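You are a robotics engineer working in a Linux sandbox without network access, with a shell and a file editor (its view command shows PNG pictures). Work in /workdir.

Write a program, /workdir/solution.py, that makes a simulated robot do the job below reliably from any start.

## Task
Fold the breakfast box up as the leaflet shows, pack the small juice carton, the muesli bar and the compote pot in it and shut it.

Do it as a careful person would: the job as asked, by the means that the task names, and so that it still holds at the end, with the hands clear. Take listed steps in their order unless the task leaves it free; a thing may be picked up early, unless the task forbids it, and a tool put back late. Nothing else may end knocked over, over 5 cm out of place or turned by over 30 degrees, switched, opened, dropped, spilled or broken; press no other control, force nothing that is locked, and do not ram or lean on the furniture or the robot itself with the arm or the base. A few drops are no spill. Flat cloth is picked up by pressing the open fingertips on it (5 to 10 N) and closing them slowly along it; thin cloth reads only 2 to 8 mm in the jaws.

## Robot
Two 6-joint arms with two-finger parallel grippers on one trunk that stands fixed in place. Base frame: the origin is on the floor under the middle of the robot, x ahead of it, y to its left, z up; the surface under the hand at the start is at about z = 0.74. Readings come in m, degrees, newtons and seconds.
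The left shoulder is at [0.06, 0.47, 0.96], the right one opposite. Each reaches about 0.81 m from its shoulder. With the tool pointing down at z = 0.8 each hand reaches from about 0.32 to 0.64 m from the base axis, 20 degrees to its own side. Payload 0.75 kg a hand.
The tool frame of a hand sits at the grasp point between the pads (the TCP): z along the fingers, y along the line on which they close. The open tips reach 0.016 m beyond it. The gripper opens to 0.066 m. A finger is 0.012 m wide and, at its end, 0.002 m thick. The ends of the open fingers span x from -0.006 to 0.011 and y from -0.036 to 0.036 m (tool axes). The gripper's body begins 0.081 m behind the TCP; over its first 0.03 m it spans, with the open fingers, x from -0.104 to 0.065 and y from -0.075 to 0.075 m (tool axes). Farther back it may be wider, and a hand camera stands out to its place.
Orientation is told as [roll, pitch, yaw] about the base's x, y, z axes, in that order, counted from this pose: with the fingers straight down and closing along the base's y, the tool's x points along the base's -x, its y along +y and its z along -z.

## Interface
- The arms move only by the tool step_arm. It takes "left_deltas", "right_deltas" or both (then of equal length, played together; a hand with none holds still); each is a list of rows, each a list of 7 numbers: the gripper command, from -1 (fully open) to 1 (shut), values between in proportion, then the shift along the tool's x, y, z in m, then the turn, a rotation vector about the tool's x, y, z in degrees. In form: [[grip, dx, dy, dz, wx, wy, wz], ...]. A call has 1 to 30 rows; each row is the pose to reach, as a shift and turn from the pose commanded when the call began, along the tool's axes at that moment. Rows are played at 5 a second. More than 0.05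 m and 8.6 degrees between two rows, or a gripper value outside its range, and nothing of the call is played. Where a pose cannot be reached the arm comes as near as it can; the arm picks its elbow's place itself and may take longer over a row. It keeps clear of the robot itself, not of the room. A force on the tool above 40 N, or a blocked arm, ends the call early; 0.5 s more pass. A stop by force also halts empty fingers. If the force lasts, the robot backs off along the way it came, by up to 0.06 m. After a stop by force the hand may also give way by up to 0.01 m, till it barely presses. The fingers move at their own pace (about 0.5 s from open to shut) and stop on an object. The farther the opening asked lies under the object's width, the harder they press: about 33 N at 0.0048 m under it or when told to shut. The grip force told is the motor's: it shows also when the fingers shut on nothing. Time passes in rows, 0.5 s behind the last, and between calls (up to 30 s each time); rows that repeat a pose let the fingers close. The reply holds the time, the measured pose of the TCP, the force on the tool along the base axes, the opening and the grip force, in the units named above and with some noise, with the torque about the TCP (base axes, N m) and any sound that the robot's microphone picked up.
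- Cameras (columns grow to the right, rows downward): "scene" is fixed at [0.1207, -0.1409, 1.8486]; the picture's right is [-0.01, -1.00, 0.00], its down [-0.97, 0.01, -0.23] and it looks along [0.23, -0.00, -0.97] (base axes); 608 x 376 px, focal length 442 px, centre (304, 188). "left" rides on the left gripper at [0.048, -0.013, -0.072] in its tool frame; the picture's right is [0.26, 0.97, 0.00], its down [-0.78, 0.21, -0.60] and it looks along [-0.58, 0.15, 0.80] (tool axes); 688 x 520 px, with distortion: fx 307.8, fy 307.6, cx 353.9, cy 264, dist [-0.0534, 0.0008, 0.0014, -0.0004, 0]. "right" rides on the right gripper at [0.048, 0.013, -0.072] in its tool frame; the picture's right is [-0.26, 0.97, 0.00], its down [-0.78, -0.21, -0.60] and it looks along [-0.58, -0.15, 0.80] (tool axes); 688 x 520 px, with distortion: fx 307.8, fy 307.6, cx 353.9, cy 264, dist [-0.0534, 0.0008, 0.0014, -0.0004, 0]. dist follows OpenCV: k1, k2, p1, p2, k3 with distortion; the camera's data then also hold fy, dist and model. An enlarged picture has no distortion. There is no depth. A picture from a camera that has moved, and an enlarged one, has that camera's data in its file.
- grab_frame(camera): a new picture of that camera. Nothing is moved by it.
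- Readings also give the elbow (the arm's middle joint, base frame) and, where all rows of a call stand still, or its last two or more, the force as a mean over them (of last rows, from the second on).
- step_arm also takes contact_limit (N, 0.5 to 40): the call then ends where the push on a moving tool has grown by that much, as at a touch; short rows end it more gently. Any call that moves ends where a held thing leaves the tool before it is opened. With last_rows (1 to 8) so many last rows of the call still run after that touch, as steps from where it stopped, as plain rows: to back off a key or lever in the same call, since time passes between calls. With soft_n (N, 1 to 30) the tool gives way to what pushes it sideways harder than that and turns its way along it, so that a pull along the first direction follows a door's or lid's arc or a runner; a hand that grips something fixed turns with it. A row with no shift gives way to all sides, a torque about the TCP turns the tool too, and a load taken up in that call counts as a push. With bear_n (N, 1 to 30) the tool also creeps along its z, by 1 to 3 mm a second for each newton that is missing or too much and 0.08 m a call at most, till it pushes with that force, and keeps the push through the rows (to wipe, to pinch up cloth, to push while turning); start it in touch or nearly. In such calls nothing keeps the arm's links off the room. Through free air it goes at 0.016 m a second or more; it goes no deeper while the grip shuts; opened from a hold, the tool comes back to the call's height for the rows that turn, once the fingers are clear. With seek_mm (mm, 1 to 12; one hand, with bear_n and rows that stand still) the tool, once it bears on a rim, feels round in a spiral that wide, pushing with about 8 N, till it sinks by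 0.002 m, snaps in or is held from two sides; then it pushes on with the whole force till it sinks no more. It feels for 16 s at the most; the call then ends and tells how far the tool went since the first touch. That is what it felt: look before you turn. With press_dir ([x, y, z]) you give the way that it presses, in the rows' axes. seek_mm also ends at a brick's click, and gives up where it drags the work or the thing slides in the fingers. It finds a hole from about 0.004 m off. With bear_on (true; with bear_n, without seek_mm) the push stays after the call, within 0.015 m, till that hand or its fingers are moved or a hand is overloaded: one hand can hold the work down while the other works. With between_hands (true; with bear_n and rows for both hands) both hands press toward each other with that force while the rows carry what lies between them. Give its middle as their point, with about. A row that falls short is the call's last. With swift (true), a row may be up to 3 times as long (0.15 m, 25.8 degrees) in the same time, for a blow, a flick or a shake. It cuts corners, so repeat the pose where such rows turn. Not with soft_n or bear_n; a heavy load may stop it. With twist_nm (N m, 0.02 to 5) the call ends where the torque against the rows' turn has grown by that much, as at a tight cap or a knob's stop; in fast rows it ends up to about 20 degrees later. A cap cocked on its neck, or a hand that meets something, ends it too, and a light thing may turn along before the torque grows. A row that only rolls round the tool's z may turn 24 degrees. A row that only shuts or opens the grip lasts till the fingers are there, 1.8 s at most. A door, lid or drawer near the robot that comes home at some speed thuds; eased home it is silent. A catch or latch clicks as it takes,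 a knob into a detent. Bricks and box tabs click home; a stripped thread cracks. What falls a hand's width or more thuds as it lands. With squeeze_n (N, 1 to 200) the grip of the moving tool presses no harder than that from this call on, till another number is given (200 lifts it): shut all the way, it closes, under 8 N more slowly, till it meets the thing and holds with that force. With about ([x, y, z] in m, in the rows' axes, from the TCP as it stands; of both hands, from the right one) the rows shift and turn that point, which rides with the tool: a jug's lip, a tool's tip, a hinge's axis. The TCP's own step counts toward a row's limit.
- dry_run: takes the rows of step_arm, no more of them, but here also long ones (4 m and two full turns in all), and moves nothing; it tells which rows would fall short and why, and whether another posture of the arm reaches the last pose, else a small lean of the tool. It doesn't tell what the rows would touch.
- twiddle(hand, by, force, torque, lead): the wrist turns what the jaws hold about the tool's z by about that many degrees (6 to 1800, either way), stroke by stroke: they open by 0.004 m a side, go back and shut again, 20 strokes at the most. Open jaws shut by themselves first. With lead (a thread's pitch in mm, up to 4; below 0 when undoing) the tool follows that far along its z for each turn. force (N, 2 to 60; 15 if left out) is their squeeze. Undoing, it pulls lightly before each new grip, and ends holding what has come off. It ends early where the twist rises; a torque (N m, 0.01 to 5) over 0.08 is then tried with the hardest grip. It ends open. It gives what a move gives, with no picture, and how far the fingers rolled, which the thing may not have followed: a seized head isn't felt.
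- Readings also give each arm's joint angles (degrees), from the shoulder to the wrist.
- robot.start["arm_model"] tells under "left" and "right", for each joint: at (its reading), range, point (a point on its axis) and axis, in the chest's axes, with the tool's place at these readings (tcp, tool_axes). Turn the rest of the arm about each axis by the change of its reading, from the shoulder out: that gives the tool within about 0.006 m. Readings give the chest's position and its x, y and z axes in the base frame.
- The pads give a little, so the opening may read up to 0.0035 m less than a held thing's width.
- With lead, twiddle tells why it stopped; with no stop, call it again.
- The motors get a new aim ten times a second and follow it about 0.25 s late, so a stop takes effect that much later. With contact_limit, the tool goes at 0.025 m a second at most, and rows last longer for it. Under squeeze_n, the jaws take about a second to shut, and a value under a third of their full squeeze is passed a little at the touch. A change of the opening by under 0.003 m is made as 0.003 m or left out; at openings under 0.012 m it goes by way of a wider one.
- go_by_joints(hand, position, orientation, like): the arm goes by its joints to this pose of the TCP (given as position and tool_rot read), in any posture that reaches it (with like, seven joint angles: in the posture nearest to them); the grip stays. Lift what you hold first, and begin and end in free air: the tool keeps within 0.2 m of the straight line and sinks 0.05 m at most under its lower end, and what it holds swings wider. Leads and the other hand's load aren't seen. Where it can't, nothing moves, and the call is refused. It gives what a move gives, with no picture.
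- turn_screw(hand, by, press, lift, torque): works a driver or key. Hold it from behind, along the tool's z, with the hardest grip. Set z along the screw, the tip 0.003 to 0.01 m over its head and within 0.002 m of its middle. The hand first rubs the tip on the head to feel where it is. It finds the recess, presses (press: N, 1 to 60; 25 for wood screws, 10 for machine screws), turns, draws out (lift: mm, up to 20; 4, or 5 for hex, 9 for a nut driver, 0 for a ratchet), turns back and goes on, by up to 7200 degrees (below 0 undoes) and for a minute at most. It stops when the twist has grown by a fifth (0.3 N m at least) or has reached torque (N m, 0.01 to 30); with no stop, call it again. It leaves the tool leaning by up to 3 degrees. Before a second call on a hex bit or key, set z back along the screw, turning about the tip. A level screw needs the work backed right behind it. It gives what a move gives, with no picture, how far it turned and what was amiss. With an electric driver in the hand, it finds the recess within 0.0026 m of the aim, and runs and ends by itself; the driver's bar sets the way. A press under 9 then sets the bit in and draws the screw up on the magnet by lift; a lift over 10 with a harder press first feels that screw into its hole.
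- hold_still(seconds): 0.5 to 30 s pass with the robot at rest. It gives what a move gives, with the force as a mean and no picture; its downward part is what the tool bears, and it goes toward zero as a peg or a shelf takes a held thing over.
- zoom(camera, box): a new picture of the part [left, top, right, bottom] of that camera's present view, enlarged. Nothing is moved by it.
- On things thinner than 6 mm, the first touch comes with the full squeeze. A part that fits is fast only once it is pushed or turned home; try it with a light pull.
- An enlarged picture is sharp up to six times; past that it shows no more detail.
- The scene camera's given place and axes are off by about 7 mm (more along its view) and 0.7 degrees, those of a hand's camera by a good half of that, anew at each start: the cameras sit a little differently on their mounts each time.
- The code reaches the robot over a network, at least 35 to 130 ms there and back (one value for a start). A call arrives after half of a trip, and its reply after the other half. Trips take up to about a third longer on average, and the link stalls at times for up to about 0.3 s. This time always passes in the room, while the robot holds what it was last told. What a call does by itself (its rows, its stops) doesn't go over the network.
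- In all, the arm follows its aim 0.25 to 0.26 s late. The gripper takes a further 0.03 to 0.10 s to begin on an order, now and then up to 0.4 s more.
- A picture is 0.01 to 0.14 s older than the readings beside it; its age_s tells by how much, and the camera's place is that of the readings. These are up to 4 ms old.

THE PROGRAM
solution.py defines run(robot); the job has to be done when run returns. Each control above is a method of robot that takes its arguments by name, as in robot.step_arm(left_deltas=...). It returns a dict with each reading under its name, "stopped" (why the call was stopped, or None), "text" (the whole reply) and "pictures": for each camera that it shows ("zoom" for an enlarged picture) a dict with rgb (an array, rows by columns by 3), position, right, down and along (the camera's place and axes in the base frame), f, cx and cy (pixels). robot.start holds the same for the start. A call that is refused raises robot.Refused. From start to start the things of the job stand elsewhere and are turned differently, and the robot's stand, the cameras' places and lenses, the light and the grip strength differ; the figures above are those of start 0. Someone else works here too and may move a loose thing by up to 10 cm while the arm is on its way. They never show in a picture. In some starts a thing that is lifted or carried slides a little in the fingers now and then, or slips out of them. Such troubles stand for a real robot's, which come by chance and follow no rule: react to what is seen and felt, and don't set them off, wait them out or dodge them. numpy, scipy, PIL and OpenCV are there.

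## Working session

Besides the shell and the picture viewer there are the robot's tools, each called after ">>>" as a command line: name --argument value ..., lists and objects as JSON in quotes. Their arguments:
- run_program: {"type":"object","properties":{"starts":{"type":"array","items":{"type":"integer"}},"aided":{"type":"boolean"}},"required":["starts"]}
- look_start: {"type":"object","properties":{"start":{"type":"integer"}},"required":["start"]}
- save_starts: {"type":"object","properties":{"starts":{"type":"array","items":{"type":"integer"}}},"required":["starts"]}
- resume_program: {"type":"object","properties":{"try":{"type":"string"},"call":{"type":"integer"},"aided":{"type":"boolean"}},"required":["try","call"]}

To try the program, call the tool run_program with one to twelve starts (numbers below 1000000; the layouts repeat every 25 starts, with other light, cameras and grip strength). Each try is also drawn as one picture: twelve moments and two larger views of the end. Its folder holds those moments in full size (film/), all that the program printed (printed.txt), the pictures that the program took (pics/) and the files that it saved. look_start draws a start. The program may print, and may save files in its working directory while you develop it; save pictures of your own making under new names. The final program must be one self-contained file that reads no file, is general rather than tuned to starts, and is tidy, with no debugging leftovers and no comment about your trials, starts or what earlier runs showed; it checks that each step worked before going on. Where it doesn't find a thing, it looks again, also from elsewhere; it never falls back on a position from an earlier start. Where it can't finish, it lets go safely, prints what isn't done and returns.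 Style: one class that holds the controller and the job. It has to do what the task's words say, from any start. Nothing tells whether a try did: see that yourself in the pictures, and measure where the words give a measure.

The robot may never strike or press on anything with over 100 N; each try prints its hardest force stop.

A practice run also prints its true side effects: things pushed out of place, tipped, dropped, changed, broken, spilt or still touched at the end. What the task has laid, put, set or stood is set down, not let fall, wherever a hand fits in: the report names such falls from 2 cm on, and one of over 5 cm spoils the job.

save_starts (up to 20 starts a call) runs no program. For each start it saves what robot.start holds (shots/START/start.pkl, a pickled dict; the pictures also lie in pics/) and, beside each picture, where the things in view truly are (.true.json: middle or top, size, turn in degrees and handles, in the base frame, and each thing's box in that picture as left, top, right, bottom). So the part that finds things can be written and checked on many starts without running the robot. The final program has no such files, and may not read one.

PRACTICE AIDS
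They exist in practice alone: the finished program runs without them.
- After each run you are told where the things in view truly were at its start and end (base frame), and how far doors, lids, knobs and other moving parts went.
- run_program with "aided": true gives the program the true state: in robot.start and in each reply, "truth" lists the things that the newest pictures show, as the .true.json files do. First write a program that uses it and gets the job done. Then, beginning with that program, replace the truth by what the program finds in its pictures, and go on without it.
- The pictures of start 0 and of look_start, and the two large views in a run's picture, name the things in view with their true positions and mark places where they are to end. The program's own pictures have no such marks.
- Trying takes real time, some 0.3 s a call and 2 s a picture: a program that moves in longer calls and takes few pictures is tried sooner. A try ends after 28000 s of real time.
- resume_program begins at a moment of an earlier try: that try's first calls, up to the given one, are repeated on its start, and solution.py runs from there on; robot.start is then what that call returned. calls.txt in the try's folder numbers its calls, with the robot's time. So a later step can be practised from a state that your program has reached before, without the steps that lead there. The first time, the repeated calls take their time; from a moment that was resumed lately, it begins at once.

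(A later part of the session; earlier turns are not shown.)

```bash
cd /workdir; wc -l src/*.py dev/*.py; cat solution.py; ls
```

```text
   292 src/p1_geometry.py
   333 src/p2_vision.py
   411 src/p3_control.py
   582 src/p4_job.py
   100 dev/base.py
    20 dev/cal1.py
    30 dev/cal2.py
   180 dev/ctl.py
    63 dev/dry.py
    13 dev/fake.py
  1618 dev/final.py
    14 dev/fr.py
    19 dev/fr2.py
    14 dev/fr3.py
    12 dev/fr4.py
    72 dev/geo.py
    26 dev/lay.py
     8 dev/montage.py
   283 dev/ops.py
    21 dev/rect0.py
    15 dev/show.py
    24 dev/sub.py
    19 dev/t1.py
    25 dev/t2.py
    10 dev/t3.py
    12 dev/t4.py
    11 dev/t5.py
     9 dev/t6.py
    16 dev/v1.py
    13 dev/v2.py
   138 dev/vis.py
    95 dev/wrap.py
  4498 total
import sys; sys.path.insert(0,'/workdir/dev')
import wrap
run = wrap.runner(lean_on_truth=True)
dev
pics
runs
shots
solution.py
src
start0
```

```bash
cd /workdir; cat src/p1_geometry.py
```

```text
"""Folds the breakfast box, packs the juice, the bar and the pot in it, and shuts it.

The base frame is in metres. The box frame is in millimetres: its origin is the middle of the box's floor, X points
to the right, Y toward the lid. Where a hand is named, X points to that hand's side. Angles are in degrees.
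"""
from itertools import product
from types import SimpleNamespace

import cv2
import numpy as np
from scipy.optimize import least_squares
from scipy.spatial.transform import Rotation

# ---------------------------------------------------------------------------------------------------- the robot

HANDS = ("left", "right")
SIDE = {"left": -1.0, "right": 1.0}
OTHER = {"left": "right", "right": "left"}
TABLE = 0.74
PLATE = np.array(list(product((-0.2, 0.174), (-0.6, 0.6), (0.79, 0.84))))  # the plate that carries the arms
UP = np.array([0.0, 0.0, 1.0])
DOWNWARD = np.diag([-1.0, 1.0, -1.0])
FLANGE = np.array([[0.0, 0.0, 1.0], [0.0, 1.0, 0.0], [-1.0, 0.0, 0.0]])
UPPER_ARM, FOREARM, WRIST, ELBOW_BEND = 0.3059, 0.300, 0.1998, 11.31
JOINT_RANGE = np.array([[-175, 175], [-104, 70], [14, 176], [-175, 175], [-105, 126], [-175, 175]])
JOINT_LAG = np.array([0.12, 0.73, 0.42, 0.19, 0.24, 0.16])  # how far friction keeps a joint behind its command
JOINT_STIFFNESS = np.array([86.0, 190.0, 190.0, 30.0, 80.0, 8.0])  # N m per radian
TIP = np.array([0.003, 0.0, 0.016])  # between the fingertips, in the tool frame
OPEN = 66.0
# Parts of a hand in mm: x from, x to, y from, y to, behind the tips from, to. A finger's y counts from its pad.
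HAND_BLOCKS = [(-20, 20, -75, 75, 92, 120), (25, 65, -26, 26, 88, 115), (-104, -55, -22, 22, 100, 145),
               (-60, -20, -15, 15, 115, 150), (-30, 30, -35, 35, 120, 240)]
# Sections through a finger in mm: behind the tip, x from, x to, thickness.
FINGER_SECTIONS = [(0, -3, 8.5, 1), (18, -12, 11.5, 9), (36, -20, 14.5, 17), (54, -29, 17.5, 24), (66, -36, 29, 25),
                   (92, -28, 24, 25)]
FINGER_PIECES = 2 * len(FINGER_SECTIONS) - 2


def turn(vector):
    return Rotation.from_rotvec(vector, degrees=True).as_matrix()


def turn_of(matrix):
    return Rotation.from_matrix(matrix).as_rotvec(degrees=True)


def about(axis, angle):
    """Rotation about x, y or z (0, 1, 2); an array of angles gives an array of matrices."""
    angle = np.radians(angle)
    i, j = (axis + 1) % 3, (axis + 2) % 3
    matrix = np.zeros(np.shape(angle) + (3, 3))
    matrix[..., axis, axis] = 1
    matrix[..., i, i] = matrix[..., j, j] = np.cos(angle)
    matrix[..., j, i] = np.sin(angle)
    matrix[..., i, j] = -np.sin(angle)
    return matrix


def cos(angle):
    return np.cos(np.radians(angle))


def sin(angle):
    return np.sin(np.radians(angle))


def angle_of(x, y):
    return np.degrees(np.arctan2(y, x))


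def wrap(angle):
    return (angle + 180) % 360 - 180


def unit(vector):
    return vector / (np.linalg.norm(vector, axis=-1, keepdims=True) + 1e-12)


def shoulder(hand):
    return np.array([0.06, -0.47 * SIDE[hand], 0.96])


def arm(hand, q):
    """TCP, tool axes, elbow and wrist at these joint angles."""
    waist = about(2, SIDE[hand] * q[0])
    elbow = shoulder(hand) + waist @ about(1, q[1] + ELBOW_BEND)[:, 2] * UPPER_ARM
    forearm = waist @ about(1, q[1] + q[2] - 90)
    wrist = elbow + forearm[:, 0] * FOREARM
    axes = forearm @ about(0, SIDE[hand] * q[3]) @ about(1, q[4]) @ about(0, SIDE[hand] * q[5]) @ FLANGE
    return wrist + axes[:, 2] * WRIST, axes, elbow, wrist


def tip_pose(hand, q):
    tcp, axes = arm(hand, q)[:2]
    return tcp + axes @ TIP, axes


def joints_for(hand, tcp, axes, near=None):
    """Joint angles for a pose of the TCP, with the wrist bent the usual way unless near is closer to the other."""
    reach = tcp - axes[:, 2] * WRIST - shoulder(hand)
    span = np.linalg.norm(reach)
    if not 0.05 < span < UPPER_ARM + FOREARM - 1e-4:
        raise RuntimeError(f"a place is out of the {hand} hand's reach")
    heading, rise = angle_of(*reach[:2]), angle_of(np.hypot(*reach[:2]), reach[2])
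    upper = 90 - rise - np.degrees(np.arccos((UPPER_ARM ** 2 + span ** 2 - FOREARM ** 2) / (2 * UPPER_ARM * span)))
    fore = np.degrees(np.arccos((FOREARM ** 2 + span ** 2 - UPPER_ARM ** 2) / (2 * FOREARM * span))) - rise
    rest = (about(2, heading) @ about(1, fore)).T @ axes @ FLANGE.T
    roll, spin = angle_of(-rest[2, 0], rest[1, 0]), angle_of(rest[0, 2], rest[0, 1])
    bend, side = np.degrees(np.arccos(np.clip(rest[0, 0], -1, 1))), SIDE[hand]
    both = [np.array([side * heading, upper - ELBOW_BEND, fore - upper + ELBOW_BEND + 90, side * wrap(roll + flip),
                      cos(flip) * bend, side * wrap(spin + flip)]) for flip in (0, 180)]
    return both[0] if near is None else min(both, key=lambda q: np.abs(q - near).sum())


def jacobian(hand, q):
    tcp, axes, elbow, wrist = arm(hand, q)
    waist = about(2, SIDE[hand] * q[0])
    forearm = waist @ about(1, q[1] + q[2] - 90) @ about(0, SIDE[hand] * q[3])
    spins = np.array([SIDE[hand] * UP, waist[:, 1], waist[:, 1], SIDE[hand] * forearm[:, 0], forearm[:, 1],
                      SIDE[hand] * axes[:, 2]])
    levers = tcp + axes @ TIP - np.array([shoulder(hand), shoulder(hand), elbow, wrist, wrist, wrist])
    return np.c_[np.cross(spins, levers), spins].T


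def sag(hand, q):
    """How far the arm's weight draws the joints from their commands."""
    _, axes, elbow, wrist = arm(hand, q)
    ahead = about(2, SIDE[hand] * q[0])[:, 0]
    masses = np.array([0.8, 0.35, 0.4, 0.8])
    places = np.array([(shoulder(hand) + 2 * elbow) / 3, (elbow + wrist) / 2, 0.2 * elbow + 0.8 * wrist,
                       wrist + axes @ [-0.017, 0, 0.088]])
    return np.array([0, 1.42 * masses @ (places - shoulder(hand)) @ ahead,
                     1.2 * masses[1:] @ (places[1:] - elbow) @ ahead, 0, 0, 0])


def hand_pieces(gap):
    """The eight corners of each convex piece of a hand, from the tip along the tool's axes; the fingers come first."""
    pieces = [[(x, side * (gap / 2 + y), -back) for back, x0, x1, thick in pair for x in (x0, x1) for y in (0, thick)]
              for pair in zip(FINGER_SECTIONS, FINGER_SECTIONS[1:]) for side in (1, -1)]
    pieces += [list(product(block[:2], block[2:4], (-block[4], -block[5]))) for block in HAND_BLOCKS]
    return np.array(pieces) / 1000 - [TIP[0], 0, 0]


def hand_points(gap):
    pieces = hand_pieces(gap)
    return np.unique((pieces[:, None] + pieces[:, :, None]).reshape(-1, 3) / 2, axis=0)


def arm_pieces(hand, q):
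    cube = np.array(list(product((-0.032, 0.032), repeat=3)))
    ends = (shoulder(hand) - 0.1 * UP, shoulder(hand), *arm(hand, q)[2:])
    return [np.r_[a + cube, b + cube] for a, b in zip(ends, ends[1:])]


def headroom(tip, axes, gap):
    """How far (mm) the hand keeps from the robot's plate and, its fingertips aside, from the table."""
    pieces = hand_pieces(gap) @ axes.T + tip
    return 1000 * min(pieces[4:, :, 2].min() - TABLE - 0.003, (pieces - PLATE[-1])[..., ::2].max(2).min() - 0.003)


def clearance(tip, axes, gap, obstacles):
    """How far (mm) the hand keeps from these points, the plate and the table."""
    pieces, points = hand_pieces(gap), (obstacles - tip) @ axes
    apart = np.maximum(pieces.min(1)[:, None] - points, points - pieces.max(1)[:, None]).max(2)
    room = min(headroom(tip, axes, gap), 1000 * (tip[2] - TABLE))
    return min(1000 * apart.min(), room) if room > 0 else room - 100


# ---------------------------------------------------------------------------------------------------- the things

CARD = 1.6
GOODS = {"bar": (100, 40, 18), "juice": (105, 47, 33), "pot": (58, 58, 35)}


def blank_panels():
    """Each panel of the blank: its parent, the axis and sense of its fold, where its crease lies, and its outline."""
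    def rectangle(x0, x1, y0, y1):
        return [(x0, y0), (x1, y0), (x1, y1), (x0, y1)]

    ear = [(103.5, 61), (154.5, 61.3), (158.3, 65), (158.3, 99.5), (133, 113.5), (103.5, 115.5)]
    wing = [(98, 119.3), (106, 120.5), (114, 124.5), (122.5, 131), (131, 140.5), (139, 152.5), (147.5, 167.5),
            (147.5, 209.3), (98, 227)]
    tuck = [(93.6, 231.1), (93.6, 262), (91.9, 270.6), (87.2, 277.8), (80, 282.5), (71.6, 284.2)]
    panels = {"floor": (None, 0, 0, 0, rectangle(-105.7, 105.7, -58.5, 58.5)),
              "front": ("floor", 0, -1, -58.5, rectangle(-103.5, 103.5, -117.3, -58.5)),
              "back": ("floor", 0, 1, 58.5, rectangle(-103.5, 103.5, 58.5, 116.5)),
              "lid": ("back", 0, 1, 116.5, rectangle(-98, 98, 116.5, 231.1)),
              "tuck": ("lid", 0, 1, 231.1, tuck + [(-x, y) for x, y in tuck[::-1]])}
    for hand, side in SIDE.items():
        for name, parent, outline in (("front ear", "front", [(x, -y) for x, y in ear]), ("back ear", "back", ear),
                                      ("wing", "lid", wing), ("outer", "floor", rectangle(105.7, 163.7, -59.7, 59.7)),
                                      ("ridge", f"{hand} outer", rectangle(163.7, 168.6, -56.8, 56.8)),
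                                      ("inner", f"{hand} ridge",
                                       [(168.6, -56.6), (226, -54.2), (226, 54.2), (168.6, 56.6)])):
            panels[f"{hand} {name}"] = (parent, 1, -side, side * outline[0][0], [(side * x, y) for x, y in outline])
    return panels


PANELS = blank_panels()
NAMES = list(PANELS)
STATE = ["x", "y", "yaw"] + NAMES[1:]  # the box's place in mm, its heading and the angles of its creases
SLOTS = [[(side * x, end * y) for x, y in ((100, 18.8), (100, 43.3), (103.7, 43.3), (103.7, 18.8))]
         for side in (1, -1) for end in (1, -1)]


def panel_map():
    """The number of the panel at each half millimetre of the flat blank, or -1."""
    image = np.full((1200, 1200), -1, np.int16)
    for outline, number in [(panel[4], k) for k, panel in enumerate(PANELS.values())] + [(slot, -1) for slot in SLOTS]:
        cv2.fillPoly(image, [np.round((np.array(outline) + 300) * 2).astype(np.int32)], number)
    return image


PANEL_MAP = panel_map()


def panel_at(points):
    index = np.clip(points[..., :2] * 2 + 600.5, 0, 1199).astype(np.int32)
    return PANEL_MAP[index[..., 1], index[..., 0]]


def blank_edges(step=5.0):
    """Points along the cut edges and creases: panel, place, direction (card to the left) and whether on a crease."""
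    rows = []
    for outline, number in [(panel[4], k) for k, panel in enumerate(PANELS.values())] + [(slot, 0) for slot in SLOTS]:
        parent, axis, _, crease, _ = PANELS[NAMES[number]]
        corners = np.c_[outline, np.zeros(len(outline))]
        for a, b in zip(corners, np.roll(corners, -1, 0)):
            count = round(np.linalg.norm(b - a) / step)
            along = unit(b - a)
            if panel_at((a + b) / 2 + np.cross(UP, along)) != number:
                along = -along
            if parent or outline in SLOTS:
                folds = a[1 - axis] == b[1 - axis] == crease
                rows += [(number, a + (b - a) * (k + 0.5) / count, along, folds) for k in range(count)]
    panel, place, along, folds = map(np.array, zip(*rows))
    outward = np.cross(along, UP)
    bare = (panel_at(place + outward) < 0) & (panel_at(place + 2.8 * outward) < 0)
    return SimpleNamespace(panel=panel, place=place, along=along, folds=folds, bare=bare)


EDGES = blank_edges()
GRID = np.array(list(product(range(-222, 223, 12), range(-114, 283, 12), [0.0])))
GRID = GRID[panel_at(GRID) >= 0]


def carried_by(*creases):
    """Which panels move with these creases."""
    moving = set(creases)
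    for name, panel in PANELS.items():
        if panel[0] in moving:
            moving.add(name)
    return np.array([name in moving for name in NAMES])


def panel_frames(states):
    """Axes and origins (mm, base frame) that take points of the flat blank to their places: states by panels."""
    states = np.atleast_2d(states)
    axes, origins = [about(2, states[:, 2])], [np.c_[states[:, :2], np.full(len(states), TABLE * 1000 + CARD / 2)]]
    for k, (parent, axis, sense, crease, _) in enumerate(list(PANELS.values())[1:]):
        above = NAMES.index(parent)
        axes.append(axes[above] @ about(axis, sense * states[:, 3 + k]))
        origins.append(origins[above] + (axes[above] - axes[-1])[..., 1 - axis] * crease)
    return np.stack(axes, 1), np.stack(origins, 1)


def placed(frames, panel, points):
    """Points of the flat blank in the base frame (m): states by points."""
    return (np.einsum("spij,pj->spi", frames[0][:, panel], points) + frames[1][:, panel]) / 1000


def box_points(state):
    return placed(panel_frames(state), np.r_[panel_at(GRID), EDGES.panel[::3]], np.r_[GRID, EDGES.place[::3]])[0]


def article_points(name, article):
    shares = np.array(list(product(np.linspace(-0.5, 0.5, 9), np.linspace(-0.5, 0.5, 5), (0.5, 1))))
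    if name == "pot":
        shares[:, :2] = unit(shares[:, :2]) * np.abs(shares[:, :2]).max(1, keepdims=True)
    return shares * GOODS[name] @ about(2, article.yaw).T / 1000 + np.r_[article.place, TABLE]


def leaflet_points(place):
    return on_leaflet(place[None], *np.mgrid[-210:211:15, 0:301:15].reshape(2, -1))[0]


def on_leaflet(places, across, up):
    """Points (m) on the face of the leaflet, which leans back: places by points."""
    points = np.c_[across, up * cos(62), up * sin(62)] @ about(2, places[:, 2]).transpose(0, 2, 1)
    return (points + places[:, None] * [1, 1, 0]) / 1000 + TABLE * UP
```

```bash
cd /workdir; cat src/p3_control.py
```

```text
# ---------------------------------------------------------------------------------------------------- the job

CAMERAS = HANDS + ("scene",)
REST = {hand: np.array([0.27, -0.49 * side, 0.93]) for hand, side in SIDE.items()}
# How far off a camera's data may be: its arm's six joints, its place (mm) and its axes.
USUAL_ERRORS = np.array([[1.2, 0.8, 0.8, 3, 1.5, 3] + [shift] * 3 + [swing] * 3
                         for shift, swing in ((4, 0.35), (4, 0.35), (10, 0.6))])
# Poses over the flat blank: x, distance from its middle to the hand's side, z, roll, pitch, yaw.
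SIGHTING_POSES = [(0.38, 0.14, 0.89, 10, 0, 0), (0.36, 0.16, 0.85, 40, -10, -20), (0.33, 0.08, 0.85, 25, -15, 30),
                  (0.36, 0.10, 0.86, 5, 5, 90), (0.40, 0.02, 0.85, 40, -15, 70), (0.42, 0.10, 0.84, 20, 10, 0)]
PARKING = {"left": [(0.33, 0.42), (0.46, 0.42)],
           "right": [(0.33, -0.48), (0.46, -0.48), (0.33, -0.59), (0.46, -0.59), (0.57, -0.48), (0.56, -0.59)]}
GRASP_HEIGHT = {"bar": 4, "juice": 18, "pot": 22}
PACKED = {"bar": (-35, 31, 12, 20), "juice": (-35, -24, 25, -15), "pot": (52, 0, 24, 0)}  # fingertips' X, Y, z, lean
END = {"back": 1, "front": -1}
LID_BACK = -34
SHUTTING_PLACE = (360, -15, -90)
# A wall's angle as it is folded by its ear, the ear's angle there, and the slant of the fingers on the ear.
WALL_STROKE = np.array([(0, 42, 8), (15, 40, 16), (30, 35, 25), (45, 28, 33), (60, 22, 40), (80, 14, 43), (110, -3, 43),
                        (148, -24, 43), (156, -33, 43)])


class BreakfastPacker:
    """A waypoint is (place of the fingertips, tool axes, gap in mm); None keeps the value before it."""

    def __init__(self, robot):
        self.robot, self.reply = robot, robot.start
        self.errors = {camera: np.zeros(12) for camera in CAMERAS}
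        self.goal, self.command, self.trend, self.trim, self.mount = {}, {}, {}, {}, {}
        self.gap = dict.fromkeys(HANDS, OPEN)
        self.holds = dict.fromkeys(HANDS)
        self.take_over()
        for hand in HANDS:
            view, (tcp, axes) = make_view(robot.start["pictures"][hand]), self.command[hand]
            self.mount[hand] = ((view.place - tcp) @ axes, axes.T @ view.axes)
        self.scene = robot.start["pictures"]["scene"]
        self.box = np.r_[330.0, -30, -90, np.zeros(len(STATE) - 3)]
        self.leaflet = np.zeros((0, 3))
        self.goods = {}
        self.grasp_level = TABLE
        self.clicks = self.tries = 0

    # ------------------------------------------------------------------------------------------------ moving

    def call(self, name, **arguments):
        reply = getattr(self.robot, name)(**arguments)
        if "left_position" in reply:
            self.reply = reply
        self.clicks += reply["text"].count("click")
        return reply

    def joints(self, hand):
        """The joint readings, sharpened by the finer reading of the tool's place."""
        q = np.delete(self.reply[f"{hand}_joint angles"], 2)
        axes = Rotation.from_euler("xyz", self.reply[f"{hand}_tool_rot"], degrees=True).as_matrix() @ DOWNWARD
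        finer = joints_for(hand, np.array(self.reply[f"{hand}_position"]), axes, q) if q[2] > 20 else q
        return finer if np.abs(finer - q).max() < 0.5 else q

    def pose(self, hand):
        return tip_pose(hand, self.joints(hand) + self.errors[hand][:6])

    def aim(self, hand):
        return tip_pose(hand, self.goal[hand] + self.errors[hand][:6])

    def width(self, hand):
        return 1000 * self.reply[f"{hand}_width"]

    def take_over(self):
        """Goes on from where the hands are, as the robot does after a stop."""
        for hand in HANDS:
            self.goal[hand] = self.joints(hand)
            self.command[hand] = arm(hand, self.goal[hand])[:2]
            self.trend[hand], self.trim[hand] = np.zeros(6), np.zeros(6)

    def solve(self, hand, tip, axes, gap):
        """The joint readings at which the fingertips truly are at this waypoint."""
        q = joints_for(hand, tip - axes @ TIP, axes) - self.errors[hand][:6]
        if np.any((q < JOINT_RANGE[:, 0]) | (q > JOINT_RANGE[:, 1])):
            raise RuntimeError(f"a pose is beyond the {hand} arm's joints")
        if headroom(tip, axes, gap) < 0:
            raise RuntimeError(f"the {hand} hand would meet the table or the robot")
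        return q

    def reaches(self, hand, *waypoints):
        try:
            for waypoint in waypoints:
                self.solve(hand, *waypoint)
        except RuntimeError:
            return False
        return True

    def route(self, hand, *waypoints, step=30):
        """Rows about step mm apart on straight lines through the waypoints."""
        rows, start = [], (*self.aim(hand), self.gap[hand])
        for waypoint in waypoints:
            end = [old if new is None else new for old, new in zip(start, waypoint)]
            shift, swing = end[0] - start[0], turn_of(start[1].T @ end[1])
            count = int(max(np.linalg.norm(shift) * 1000 / step, np.linalg.norm(swing) / min(step / 2, 7))) + 1
            rows += [(start[0] + shift * k / count, start[1] @ turn(swing * k / count), end[2])
                     for k in range(1, count + 1)]
            start = end
        return rows

    def orders(self, hand, rows, push, pressing):
        """The commands that make up for sag and friction along these rows and add a push (N)."""
        q, trend = self.goal[hand], self.trend[hand]
        if np.abs(self.joints(hand) - q).max() < 1.5 and not self.trim[hand].any():
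            q = self.joints(hand)
        orders = [(*self.command[hand], self.gap[hand])]
        for row in rows:
            before, q = q, self.solve(hand, *row)
            motion, levers = q - before, jacobian(hand, q)
            if pressing and np.any(push):
                trend, motion = 0, np.degrees(np.linalg.solve(levers, np.r_[0.005 * unit(push), 0, 0, 0]))
            trend = np.clip(np.where(motion * trend < 0, 0, trend) + motion / (JOINT_LAG / 2 + 0.05), -1, 1)
            ahead = JOINT_LAG * trend - sag(hand, q) + np.degrees(push @ levers[:3] / JOINT_STIFFNESS)
            orders.append((*arm(hand, q + ahead + self.trim[hand])[:2], row[2]))
        return orders, q, trend

    def play(self, routes, pushes=None, pressing=False, **options):
        """Plays the rows of one hand or both. A stop raises an error."""
        length = max(map(len, routes.values()))
        plans = {hand: self.orders(hand, rows + rows[-1:] * (length - len(rows)), (pushes or {}).get(hand, 0 * UP),
                                   pressing) for hand, rows in routes.items()}
        steps = {hand: [(a, b[0] - a[0], turn_of(a[1].T @ b[1]), b[2]) for a, b in zip(plan[0], plan[0][1:])]
                 for hand, plan in plans.items()}
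        parts = np.max([[int(max(np.linalg.norm(shift) / 0.048, np.linalg.norm(swing) / 8.4)) + 1
                         for _, shift, swing, _ in own] for own in steps.values()], axis=0)
        orders = {hand: [(a[0] + shift * k / count, a[1] @ turn(swing * k / count), gap)
                         for (a, shift, swing, gap), count in zip(own, parts) for k in range(1, count + 1)]
                  for hand, own in steps.items()}
        for first in range(0, parts.sum(), 30):
            deltas = {}
            for hand, own in orders.items():
                tcp, axes = self.command[hand]
                deltas[f"{hand}_deltas"] = [np.r_[1 - 2 * gap / OPEN, (place - tcp) @ axes, turn_of(axes.T @ to)].tolist()
                                            for place, to, gap in own[first:first + 30]]
            self.drive("step_arm", **deltas, **options)
            for hand, own in orders.items():
                *self.command[hand], self.gap[hand] = own[first:first + 30][-1]
        for hand, plan in plans.items():
            _, self.goal[hand], self.trend[hand] = plan

    def drive(self, name, **arguments):
        stopped = self.call(name, **arguments)["stopped"]
        if stopped:
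            self.take_over()
            raise RuntimeError(stopped)

    def move(self, hand, *waypoints, step=30, push=0 * UP, **options):
        self.play({hand: self.route(hand, *waypoints, step=step)}, {hand: push}, **options)

    def shift(self, hand, by, **options):
        self.move(hand, (self.pose(hand)[0] + by / 1000, None, None), **options)

    def press(self, hand, tip, force, **options):
        self.move(hand, (tip, None, None), push=-force * UP, pressing=True, **options)

    def settle(self, hand):
        """In free air, works off what the hand is left away from its aim."""
        for _ in range(3):
            if np.linalg.norm(self.pose(hand)[0] - self.aim(hand)[0]) < 0.002:
                return
            left_over = self.goal[hand] - self.joints(hand)
            self.trim[hand] += 0.8 * left_over
            reversing = (left_over * self.trend[hand] < 0) & (np.abs(left_over) > 0.15)
            self.trend[hand] = np.where(reversing, np.sign(left_over) / 2, self.trend[hand])
            self.move(hand, (None, None, None))

    def grip(self, hand, gap, squeeze=200):
        self.gap[hand] = gap
        self.drive("step_arm", squeeze_n=squeeze, **{f"{hand}_deltas": [[1 - 2 * gap / OPEN] + [0.0] * 6] * 3})

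    def wait(self, seconds):
        self.call("hold_still", seconds=seconds)

    def obstacles(self, hand):
        """Points on the box, the goods, the leaflet and the other hand."""
        tip, axes = self.aim(OTHER[hand])
        points = [box_points(self.box), hand_points(self.gap[OTHER[hand]]) @ axes.T + tip]
        return np.vstack(points + [article_points(*article) for article in self.goods.items()] + [self.leaflet])

    def detour(self, hand, tip, axes, gap):
        """Rows that lead to a waypoint by the joints, as far around the obstacles as is needed."""
        gap = self.gap[hand] if gap is None else gap
        start, end = self.goal[hand], self.solve(hand, tip, axes, gap)
        home = joints_for(hand, np.array([0.33, -0.38 * SIDE[hand], 0.85]), DOWNWARD)
        obstacles, widest = self.obstacles(hand), max(gap, self.gap[hand])
        enough = min(20, clearance(*self.aim(hand), widest, obstacles) - 2, clearance(tip, axes, widest, obstacles) - 2)
        share = np.linspace(0, 1, 201)[:, None]
        bulge, choices = np.clip(4 * np.minimum(share, 1 - share), 0, 1), []
        for homeward, upward in ((0, 0), (0, 6), (0.3, 0), (0.3, 8), (0.7, 0), (0, 16), (1, 0), (1, 14)):
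            path = start + (end - start) * np.clip(1.6 * share - 0.3, 0, 1)
            path[:, :3] += bulge * (homeward * (home - path)[:, :3] - [0, upward, 0])
            spent = np.cumsum(np.r_[0, np.abs(np.diff(path, axis=0) / [4, 4, 5, 7, 7, 8]).max(1) + 1e-9])
            picks = np.minimum(np.searchsorted(spent, np.linspace(0, spent[-1], int(spent[-1]) + 2)[1:]), 200)
            rows = [(*tip_pose(hand, q + self.errors[hand][:6]), gap) for q in path[picks]]
            choices.append((min(clearance(*row[:2], widest, obstacles) for row in rows), rows))
            if choices[-1][0] >= enough:
                break
        self.trim[hand] = np.zeros(6)
        return max(choices, key=lambda choice: choice[0])[1]

    def travel(self, hand, tip, axes, gap=None):
        self.play({hand: self.detour(hand, tip, axes, gap)})

    def go_to_look(self, hand, tip, axes):
        """Takes the open hand as near to this pose as it reaches, and lets it come to rest."""
        nearer = (tip + share * (REST[hand] - tip) for share in np.arange(0, 1, 0.03))
        self.travel(hand, next((place for place in nearer if self.reaches(hand, (place, axes, OPEN))), tip), axes, OPEN)
        self.wait(0.5)

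    def rest(self, *hands):
        self.play({hand: self.detour(hand, REST[hand], DOWNWARD, OPEN) for hand in hands})

    def anchor(self, hand):
        """Orders the present command as an absolute pose, so that the steps after it count from a known one."""
        tcp, axes = self.command[hand]
        angles = Rotation.from_matrix(axes @ DOWNWARD).as_euler("xyz", degrees=True)
        self.drive("go_by_joints", hand=hand, position=tcp.tolist(), orientation=angles.tolist(),
                   like=list(self.reply[f"{hand}_joint angles"]))

    def let_go(self, hand, gap=40, back=55):
        self.shift(hand, 0 * UP)
        self.grip(hand, gap)
        self.holds[hand] = None
        self.shift(hand, -back * self.aim(hand)[1][:, 2])

    def withdraw(self):
        """After trouble: sets down what is carried, lets go, and draws both hands back."""
        for hand in sorted(HANDS, key=lambda hand: self.holds[hand] is not None):
            if self.holds[hand] in GOODS and self.carries(hand):
                self.shift(hand, 80 * UP, step=15)
                self.park(hand)
            elif self.pose(hand)[0][2] < 0.95:
                self.let_go(hand, min(self.width(hand) + 16, OPEN), 70)
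                self.shift(hand, 25 * UP)
            self.holds[hand] = None
        for hand in HANDS:
            self.anchor(hand)

    # ------------------------------------------------------------------------------------------------ the box frame

    def angle(self, crease):
        return self.box[STATE.index(crease)]

    def vector(self, hand, x, y, z):
        return about(2, self.box[2]) @ [SIDE[hand] * x, y, z]

    def spot(self, hand, x, y, z):
        return (np.r_[self.box[:2], 1000 * TABLE] + self.vector(hand, x, y, z)) / 1000

    def tool(self, hand, azimuth, pitch, roll=0, lean=0):
        """Axes of a tool that comes from its side (azimuth above 0: from the front), camera up, leant toward -Y."""
        side = SIDE[hand]
        return (about(2, self.box[2]) @ about(0, lean) @ about(2, 90 - side * (90 + azimuth)) @ about(1, -90 - pitch)
                @ about(2, side * roll))

    def at(self, hand, x, y, z, axes=None, gap=None):
        return self.spot(hand, x, y, z), axes, gap

    def on_panel(self, hand, name, angles, x, y, above=0):
        """A point of the blank and its panel's axes, with the creases from the floor to that panel at these angles."""
        state, crease = self.box.copy(), name
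        for angle in angles[::-1]:
            state[STATE.index(crease)], crease = angle, PANELS[crease][0]
        axes, origin = (part[0, NAMES.index(name)] for part in panel_frames(state))
        return (origin + axes @ [SIDE[hand] * x, y, above]) / 1000, axes

    # ------------------------------------------------------------------------------------------------ seeing

    def camera_pose(self, view, errors):
        """Where a picture was truly taken from, given its camera's errors."""
        place, axes = view.mount
        place, axes = place + errors[6:9] / 1000, turn(errors[9:]) @ axes
        if view.camera == "scene":
            return place, axes
        tcp, tool = arm(view.camera, view.joints + errors[:6])[:2]
        return tcp + tool @ place, tool @ axes

    def view_of(self, camera, picture):
        view = make_view(picture)
        view.camera, view.mount = camera, self.mount.get(camera, (view.place, view.axes))
        view.joints = self.joints(camera) if camera in HANDS else None
        view.place, view.axes = self.camera_pose(view, self.errors[camera])
        return view

    def look(self, camera, points=None):
        """A new picture with the robot blanked out; given points, enlarged to them."""
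        if points is None:
            view = self.view_of(camera, self.call("grab_frame", camera=camera)["pictures"][camera])
        else:
            frame = frame_around(self.view_of(camera, self.scene), points)
            view = self.view_of(camera, self.call("zoom", camera=camera, box=frame)["pictures"]["zoom"])
        hide(view, [PLATE], 2)
        for hand in HANDS:
            tip, axes = self.pose(hand)
            pieces = hand_pieces(self.width(hand)) @ axes.T + tip
            if hand == camera:
                hide(view, pieces[:FINGER_PIECES], 10)
            else:
                hide(view, [*pieces, *arm_pieces(hand, self.joints(hand) + self.errors[hand][:6])], 2)
        return view

    def survey(self):
        """Pictures of the whole table: from the scene camera, then from the hands."""
        self.rest(*HANDS)
        yield self.look("scene")
        for hand in HANDS[::-1]:
            for x, y, yaw, tilt in ((0.42, 0.36, 10, 28), (0.30, 0.42, 0, 0), (0.40, 0.52, -10, 25), (0.36, 0.2, 20, 10)):
                axes = about(2, SIDE[hand] * yaw) @ about(1, -tilt) @ DOWNWARD
                self.go_to_look(hand, np.array([x, -SIDE[hand] * y, 1.0]), axes)
                yield self.look(hand)
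            self.rest(hand)

    def find_blank(self):
        for view in self.survey():
            state = search_box([view], self.box, carried_by("floor"), 220, 65)
            state, _, share = refine_box([view], state, state, np.r_[30, 30, 10, np.full(len(STATE) - 3, 0.01)])
            if share > 0.6:
                self.box = state
                return
        raise RuntimeError("the flat box is not in sight")

    def sight(self, camera):
        """A picture of the flat blank and the blank's pose in it, in a list that is empty if the fit is poor."""
        view = self.look(camera, box_points(self.box) if camera == "scene" else None)
        axes, origin = view.axes.T @ about(2, self.box[2]), (self.spot("right", 0, 0, 0) - view.place) @ view.axes
        fits = [sight_blank(view, axes, origin, (70, 40, 24, 12, 6, 3, 3)[first:]) for first in (3, 1, 0)]
        good = [(view, fit) for fit in fits if fit and fit.hits > 60 and fit.share > 0.6]
        return sorted(good, key=lambda sighting: -sighting[1].hits)[:1]

    def fit_errors(self, sightings):
        """Finds the errors of joints and cameras, and the blank's place, that explain these sightings."""
        floor = np.diag(np.repeat([0.0004, 0.0015], 3) ** 2)
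        weights = [np.linalg.cholesky(np.linalg.inv(np.linalg.inv(fit.information) + floor)).T for _, fit in sightings]

        def misfit(values):
            errors = dict(zip(CAMERAS, values[3:].reshape(3, 12)))
            parts = [(values[:3] - self.box[:3]) / [40, 40, 5], values[3:] / USUAL_ERRORS.ravel()]
            for (view, fit), weight in zip(sightings, weights):
                place, axes = self.camera_pose(view, errors[view.camera])
                swing = axes.T @ about(2, values[2]) @ fit.axes.T
                shift = swing @ (fit.middle - fit.origin) + (np.r_[values[:2] / 1000, TABLE] - place) @ axes - fit.middle
                parts.append(weight @ np.r_[shift, np.radians(turn_of(swing))])
            return np.concatenate(parts)

        values = least_squares(misfit, np.concatenate([self.box[:3], *self.errors.values()]), loss="soft_l1", f_scale=2,
                               ftol=1e-4).x
        self.box[:3], self.errors = values[:3], dict(zip(CAMERAS, values[3:].reshape(3, 12)))

    def calibrate(self):
        """Measures the arms' and cameras' errors against the flat blank, which must lie still meanwhile."""
        self.errors = {camera: np.zeros(12) for camera in CAMERAS}
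        self.rest(*HANDS)
        for hand in HANDS:
            self.anchor(hand)
        self.find_blank()
        before = self.sight("scene")
        sightings = before.copy()
        for hand, side in SIDE.items():
            for x, y, z, roll, pitch, yaw in SIGHTING_POSES:
                tip = np.array([x, self.box[1] / 1000 - side * y, z + 0.015 * self.tries])
                axes = about(0, side * roll) @ about(1, pitch) @ about(2, side * yaw) @ DOWNWARD
                self.go_to_look(hand, tip, axes)
                sightings += self.sight(hand)
                self.fit_errors(sightings)
            self.stand_by(hand)
            sightings += self.sight(hand)
            self.fit_errors(sightings)
            self.rest(hand)
        moved = any(np.linalg.norm(a.origin - b.origin) > 0.008 for (_, a), (_, b) in zip(before, self.sight("scene")))
        return not moved and all(sum(view.camera == hand for view, _ in sightings) >= 4 for hand in HANDS)

    def look_around(self):
        """Looks for the leaflet and for the goods whose places are not known."""
        for view in self.survey():
            for name in GOODS.keys() - self.goods.keys():
                article = find_article(view, name, (0.2, -0.66), (0.82, 0.6), 3)
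                if article.score > 0.45:
                    self.goods[name] = article
            if not len(self.leaflet) and (place := find_leaflet(view)) is not None:
                self.leaflet = leaflet_points(place)
            if len(self.leaflet) and len(self.goods) == len(GOODS):
                break
        return len(self.goods) == len(GOODS)

    def stand_by(self, *hands, high=False):
        """Takes the hands to the box's sides, from where their cameras see it."""
        middle = np.r_[np.clip(self.box[:2] / 1000, (0.33, -0.15), (0.42, 0.15)), TABLE + (0.2 if high else 0.135)]
        self.play({hand: self.detour(hand, middle - [0, 0.25 * SIDE[hand], 0],
                                     about(2, -90 - self.box[2]) @ self.tool(hand, 0, 20 if high else 30), None)
                   for hand in hands})

    def observe(self, creases=(), shift=12):
        """Measures the box anew. Creases maps those that have been worked on to the range that each may lie in."""
        creases = dict(creases)
        for name, limits in creases.items():
            self.box[STATE.index(name)] = np.mean(limits)
        for effort in range(4):
            free = [hand for hand in HANDS if not self.holds[hand]]
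            if effort > 1 and free:
                self.stand_by(*free, high=effort > 2)
            if effort != 1:
                views = [self.look("scene", box_points(self.box) if effort < 3 else None), *map(self.look, HANDS)]
            state, unsure, share = track_box(views, self.box, creases, 120 if effort else shift)
            if share > 0.55 and max(unsure[[0, 1, 2, *map(STATE.index, creases)]]) < 3:
                self.box = state
                return
        raise RuntimeError("the box does not look as it should")
```

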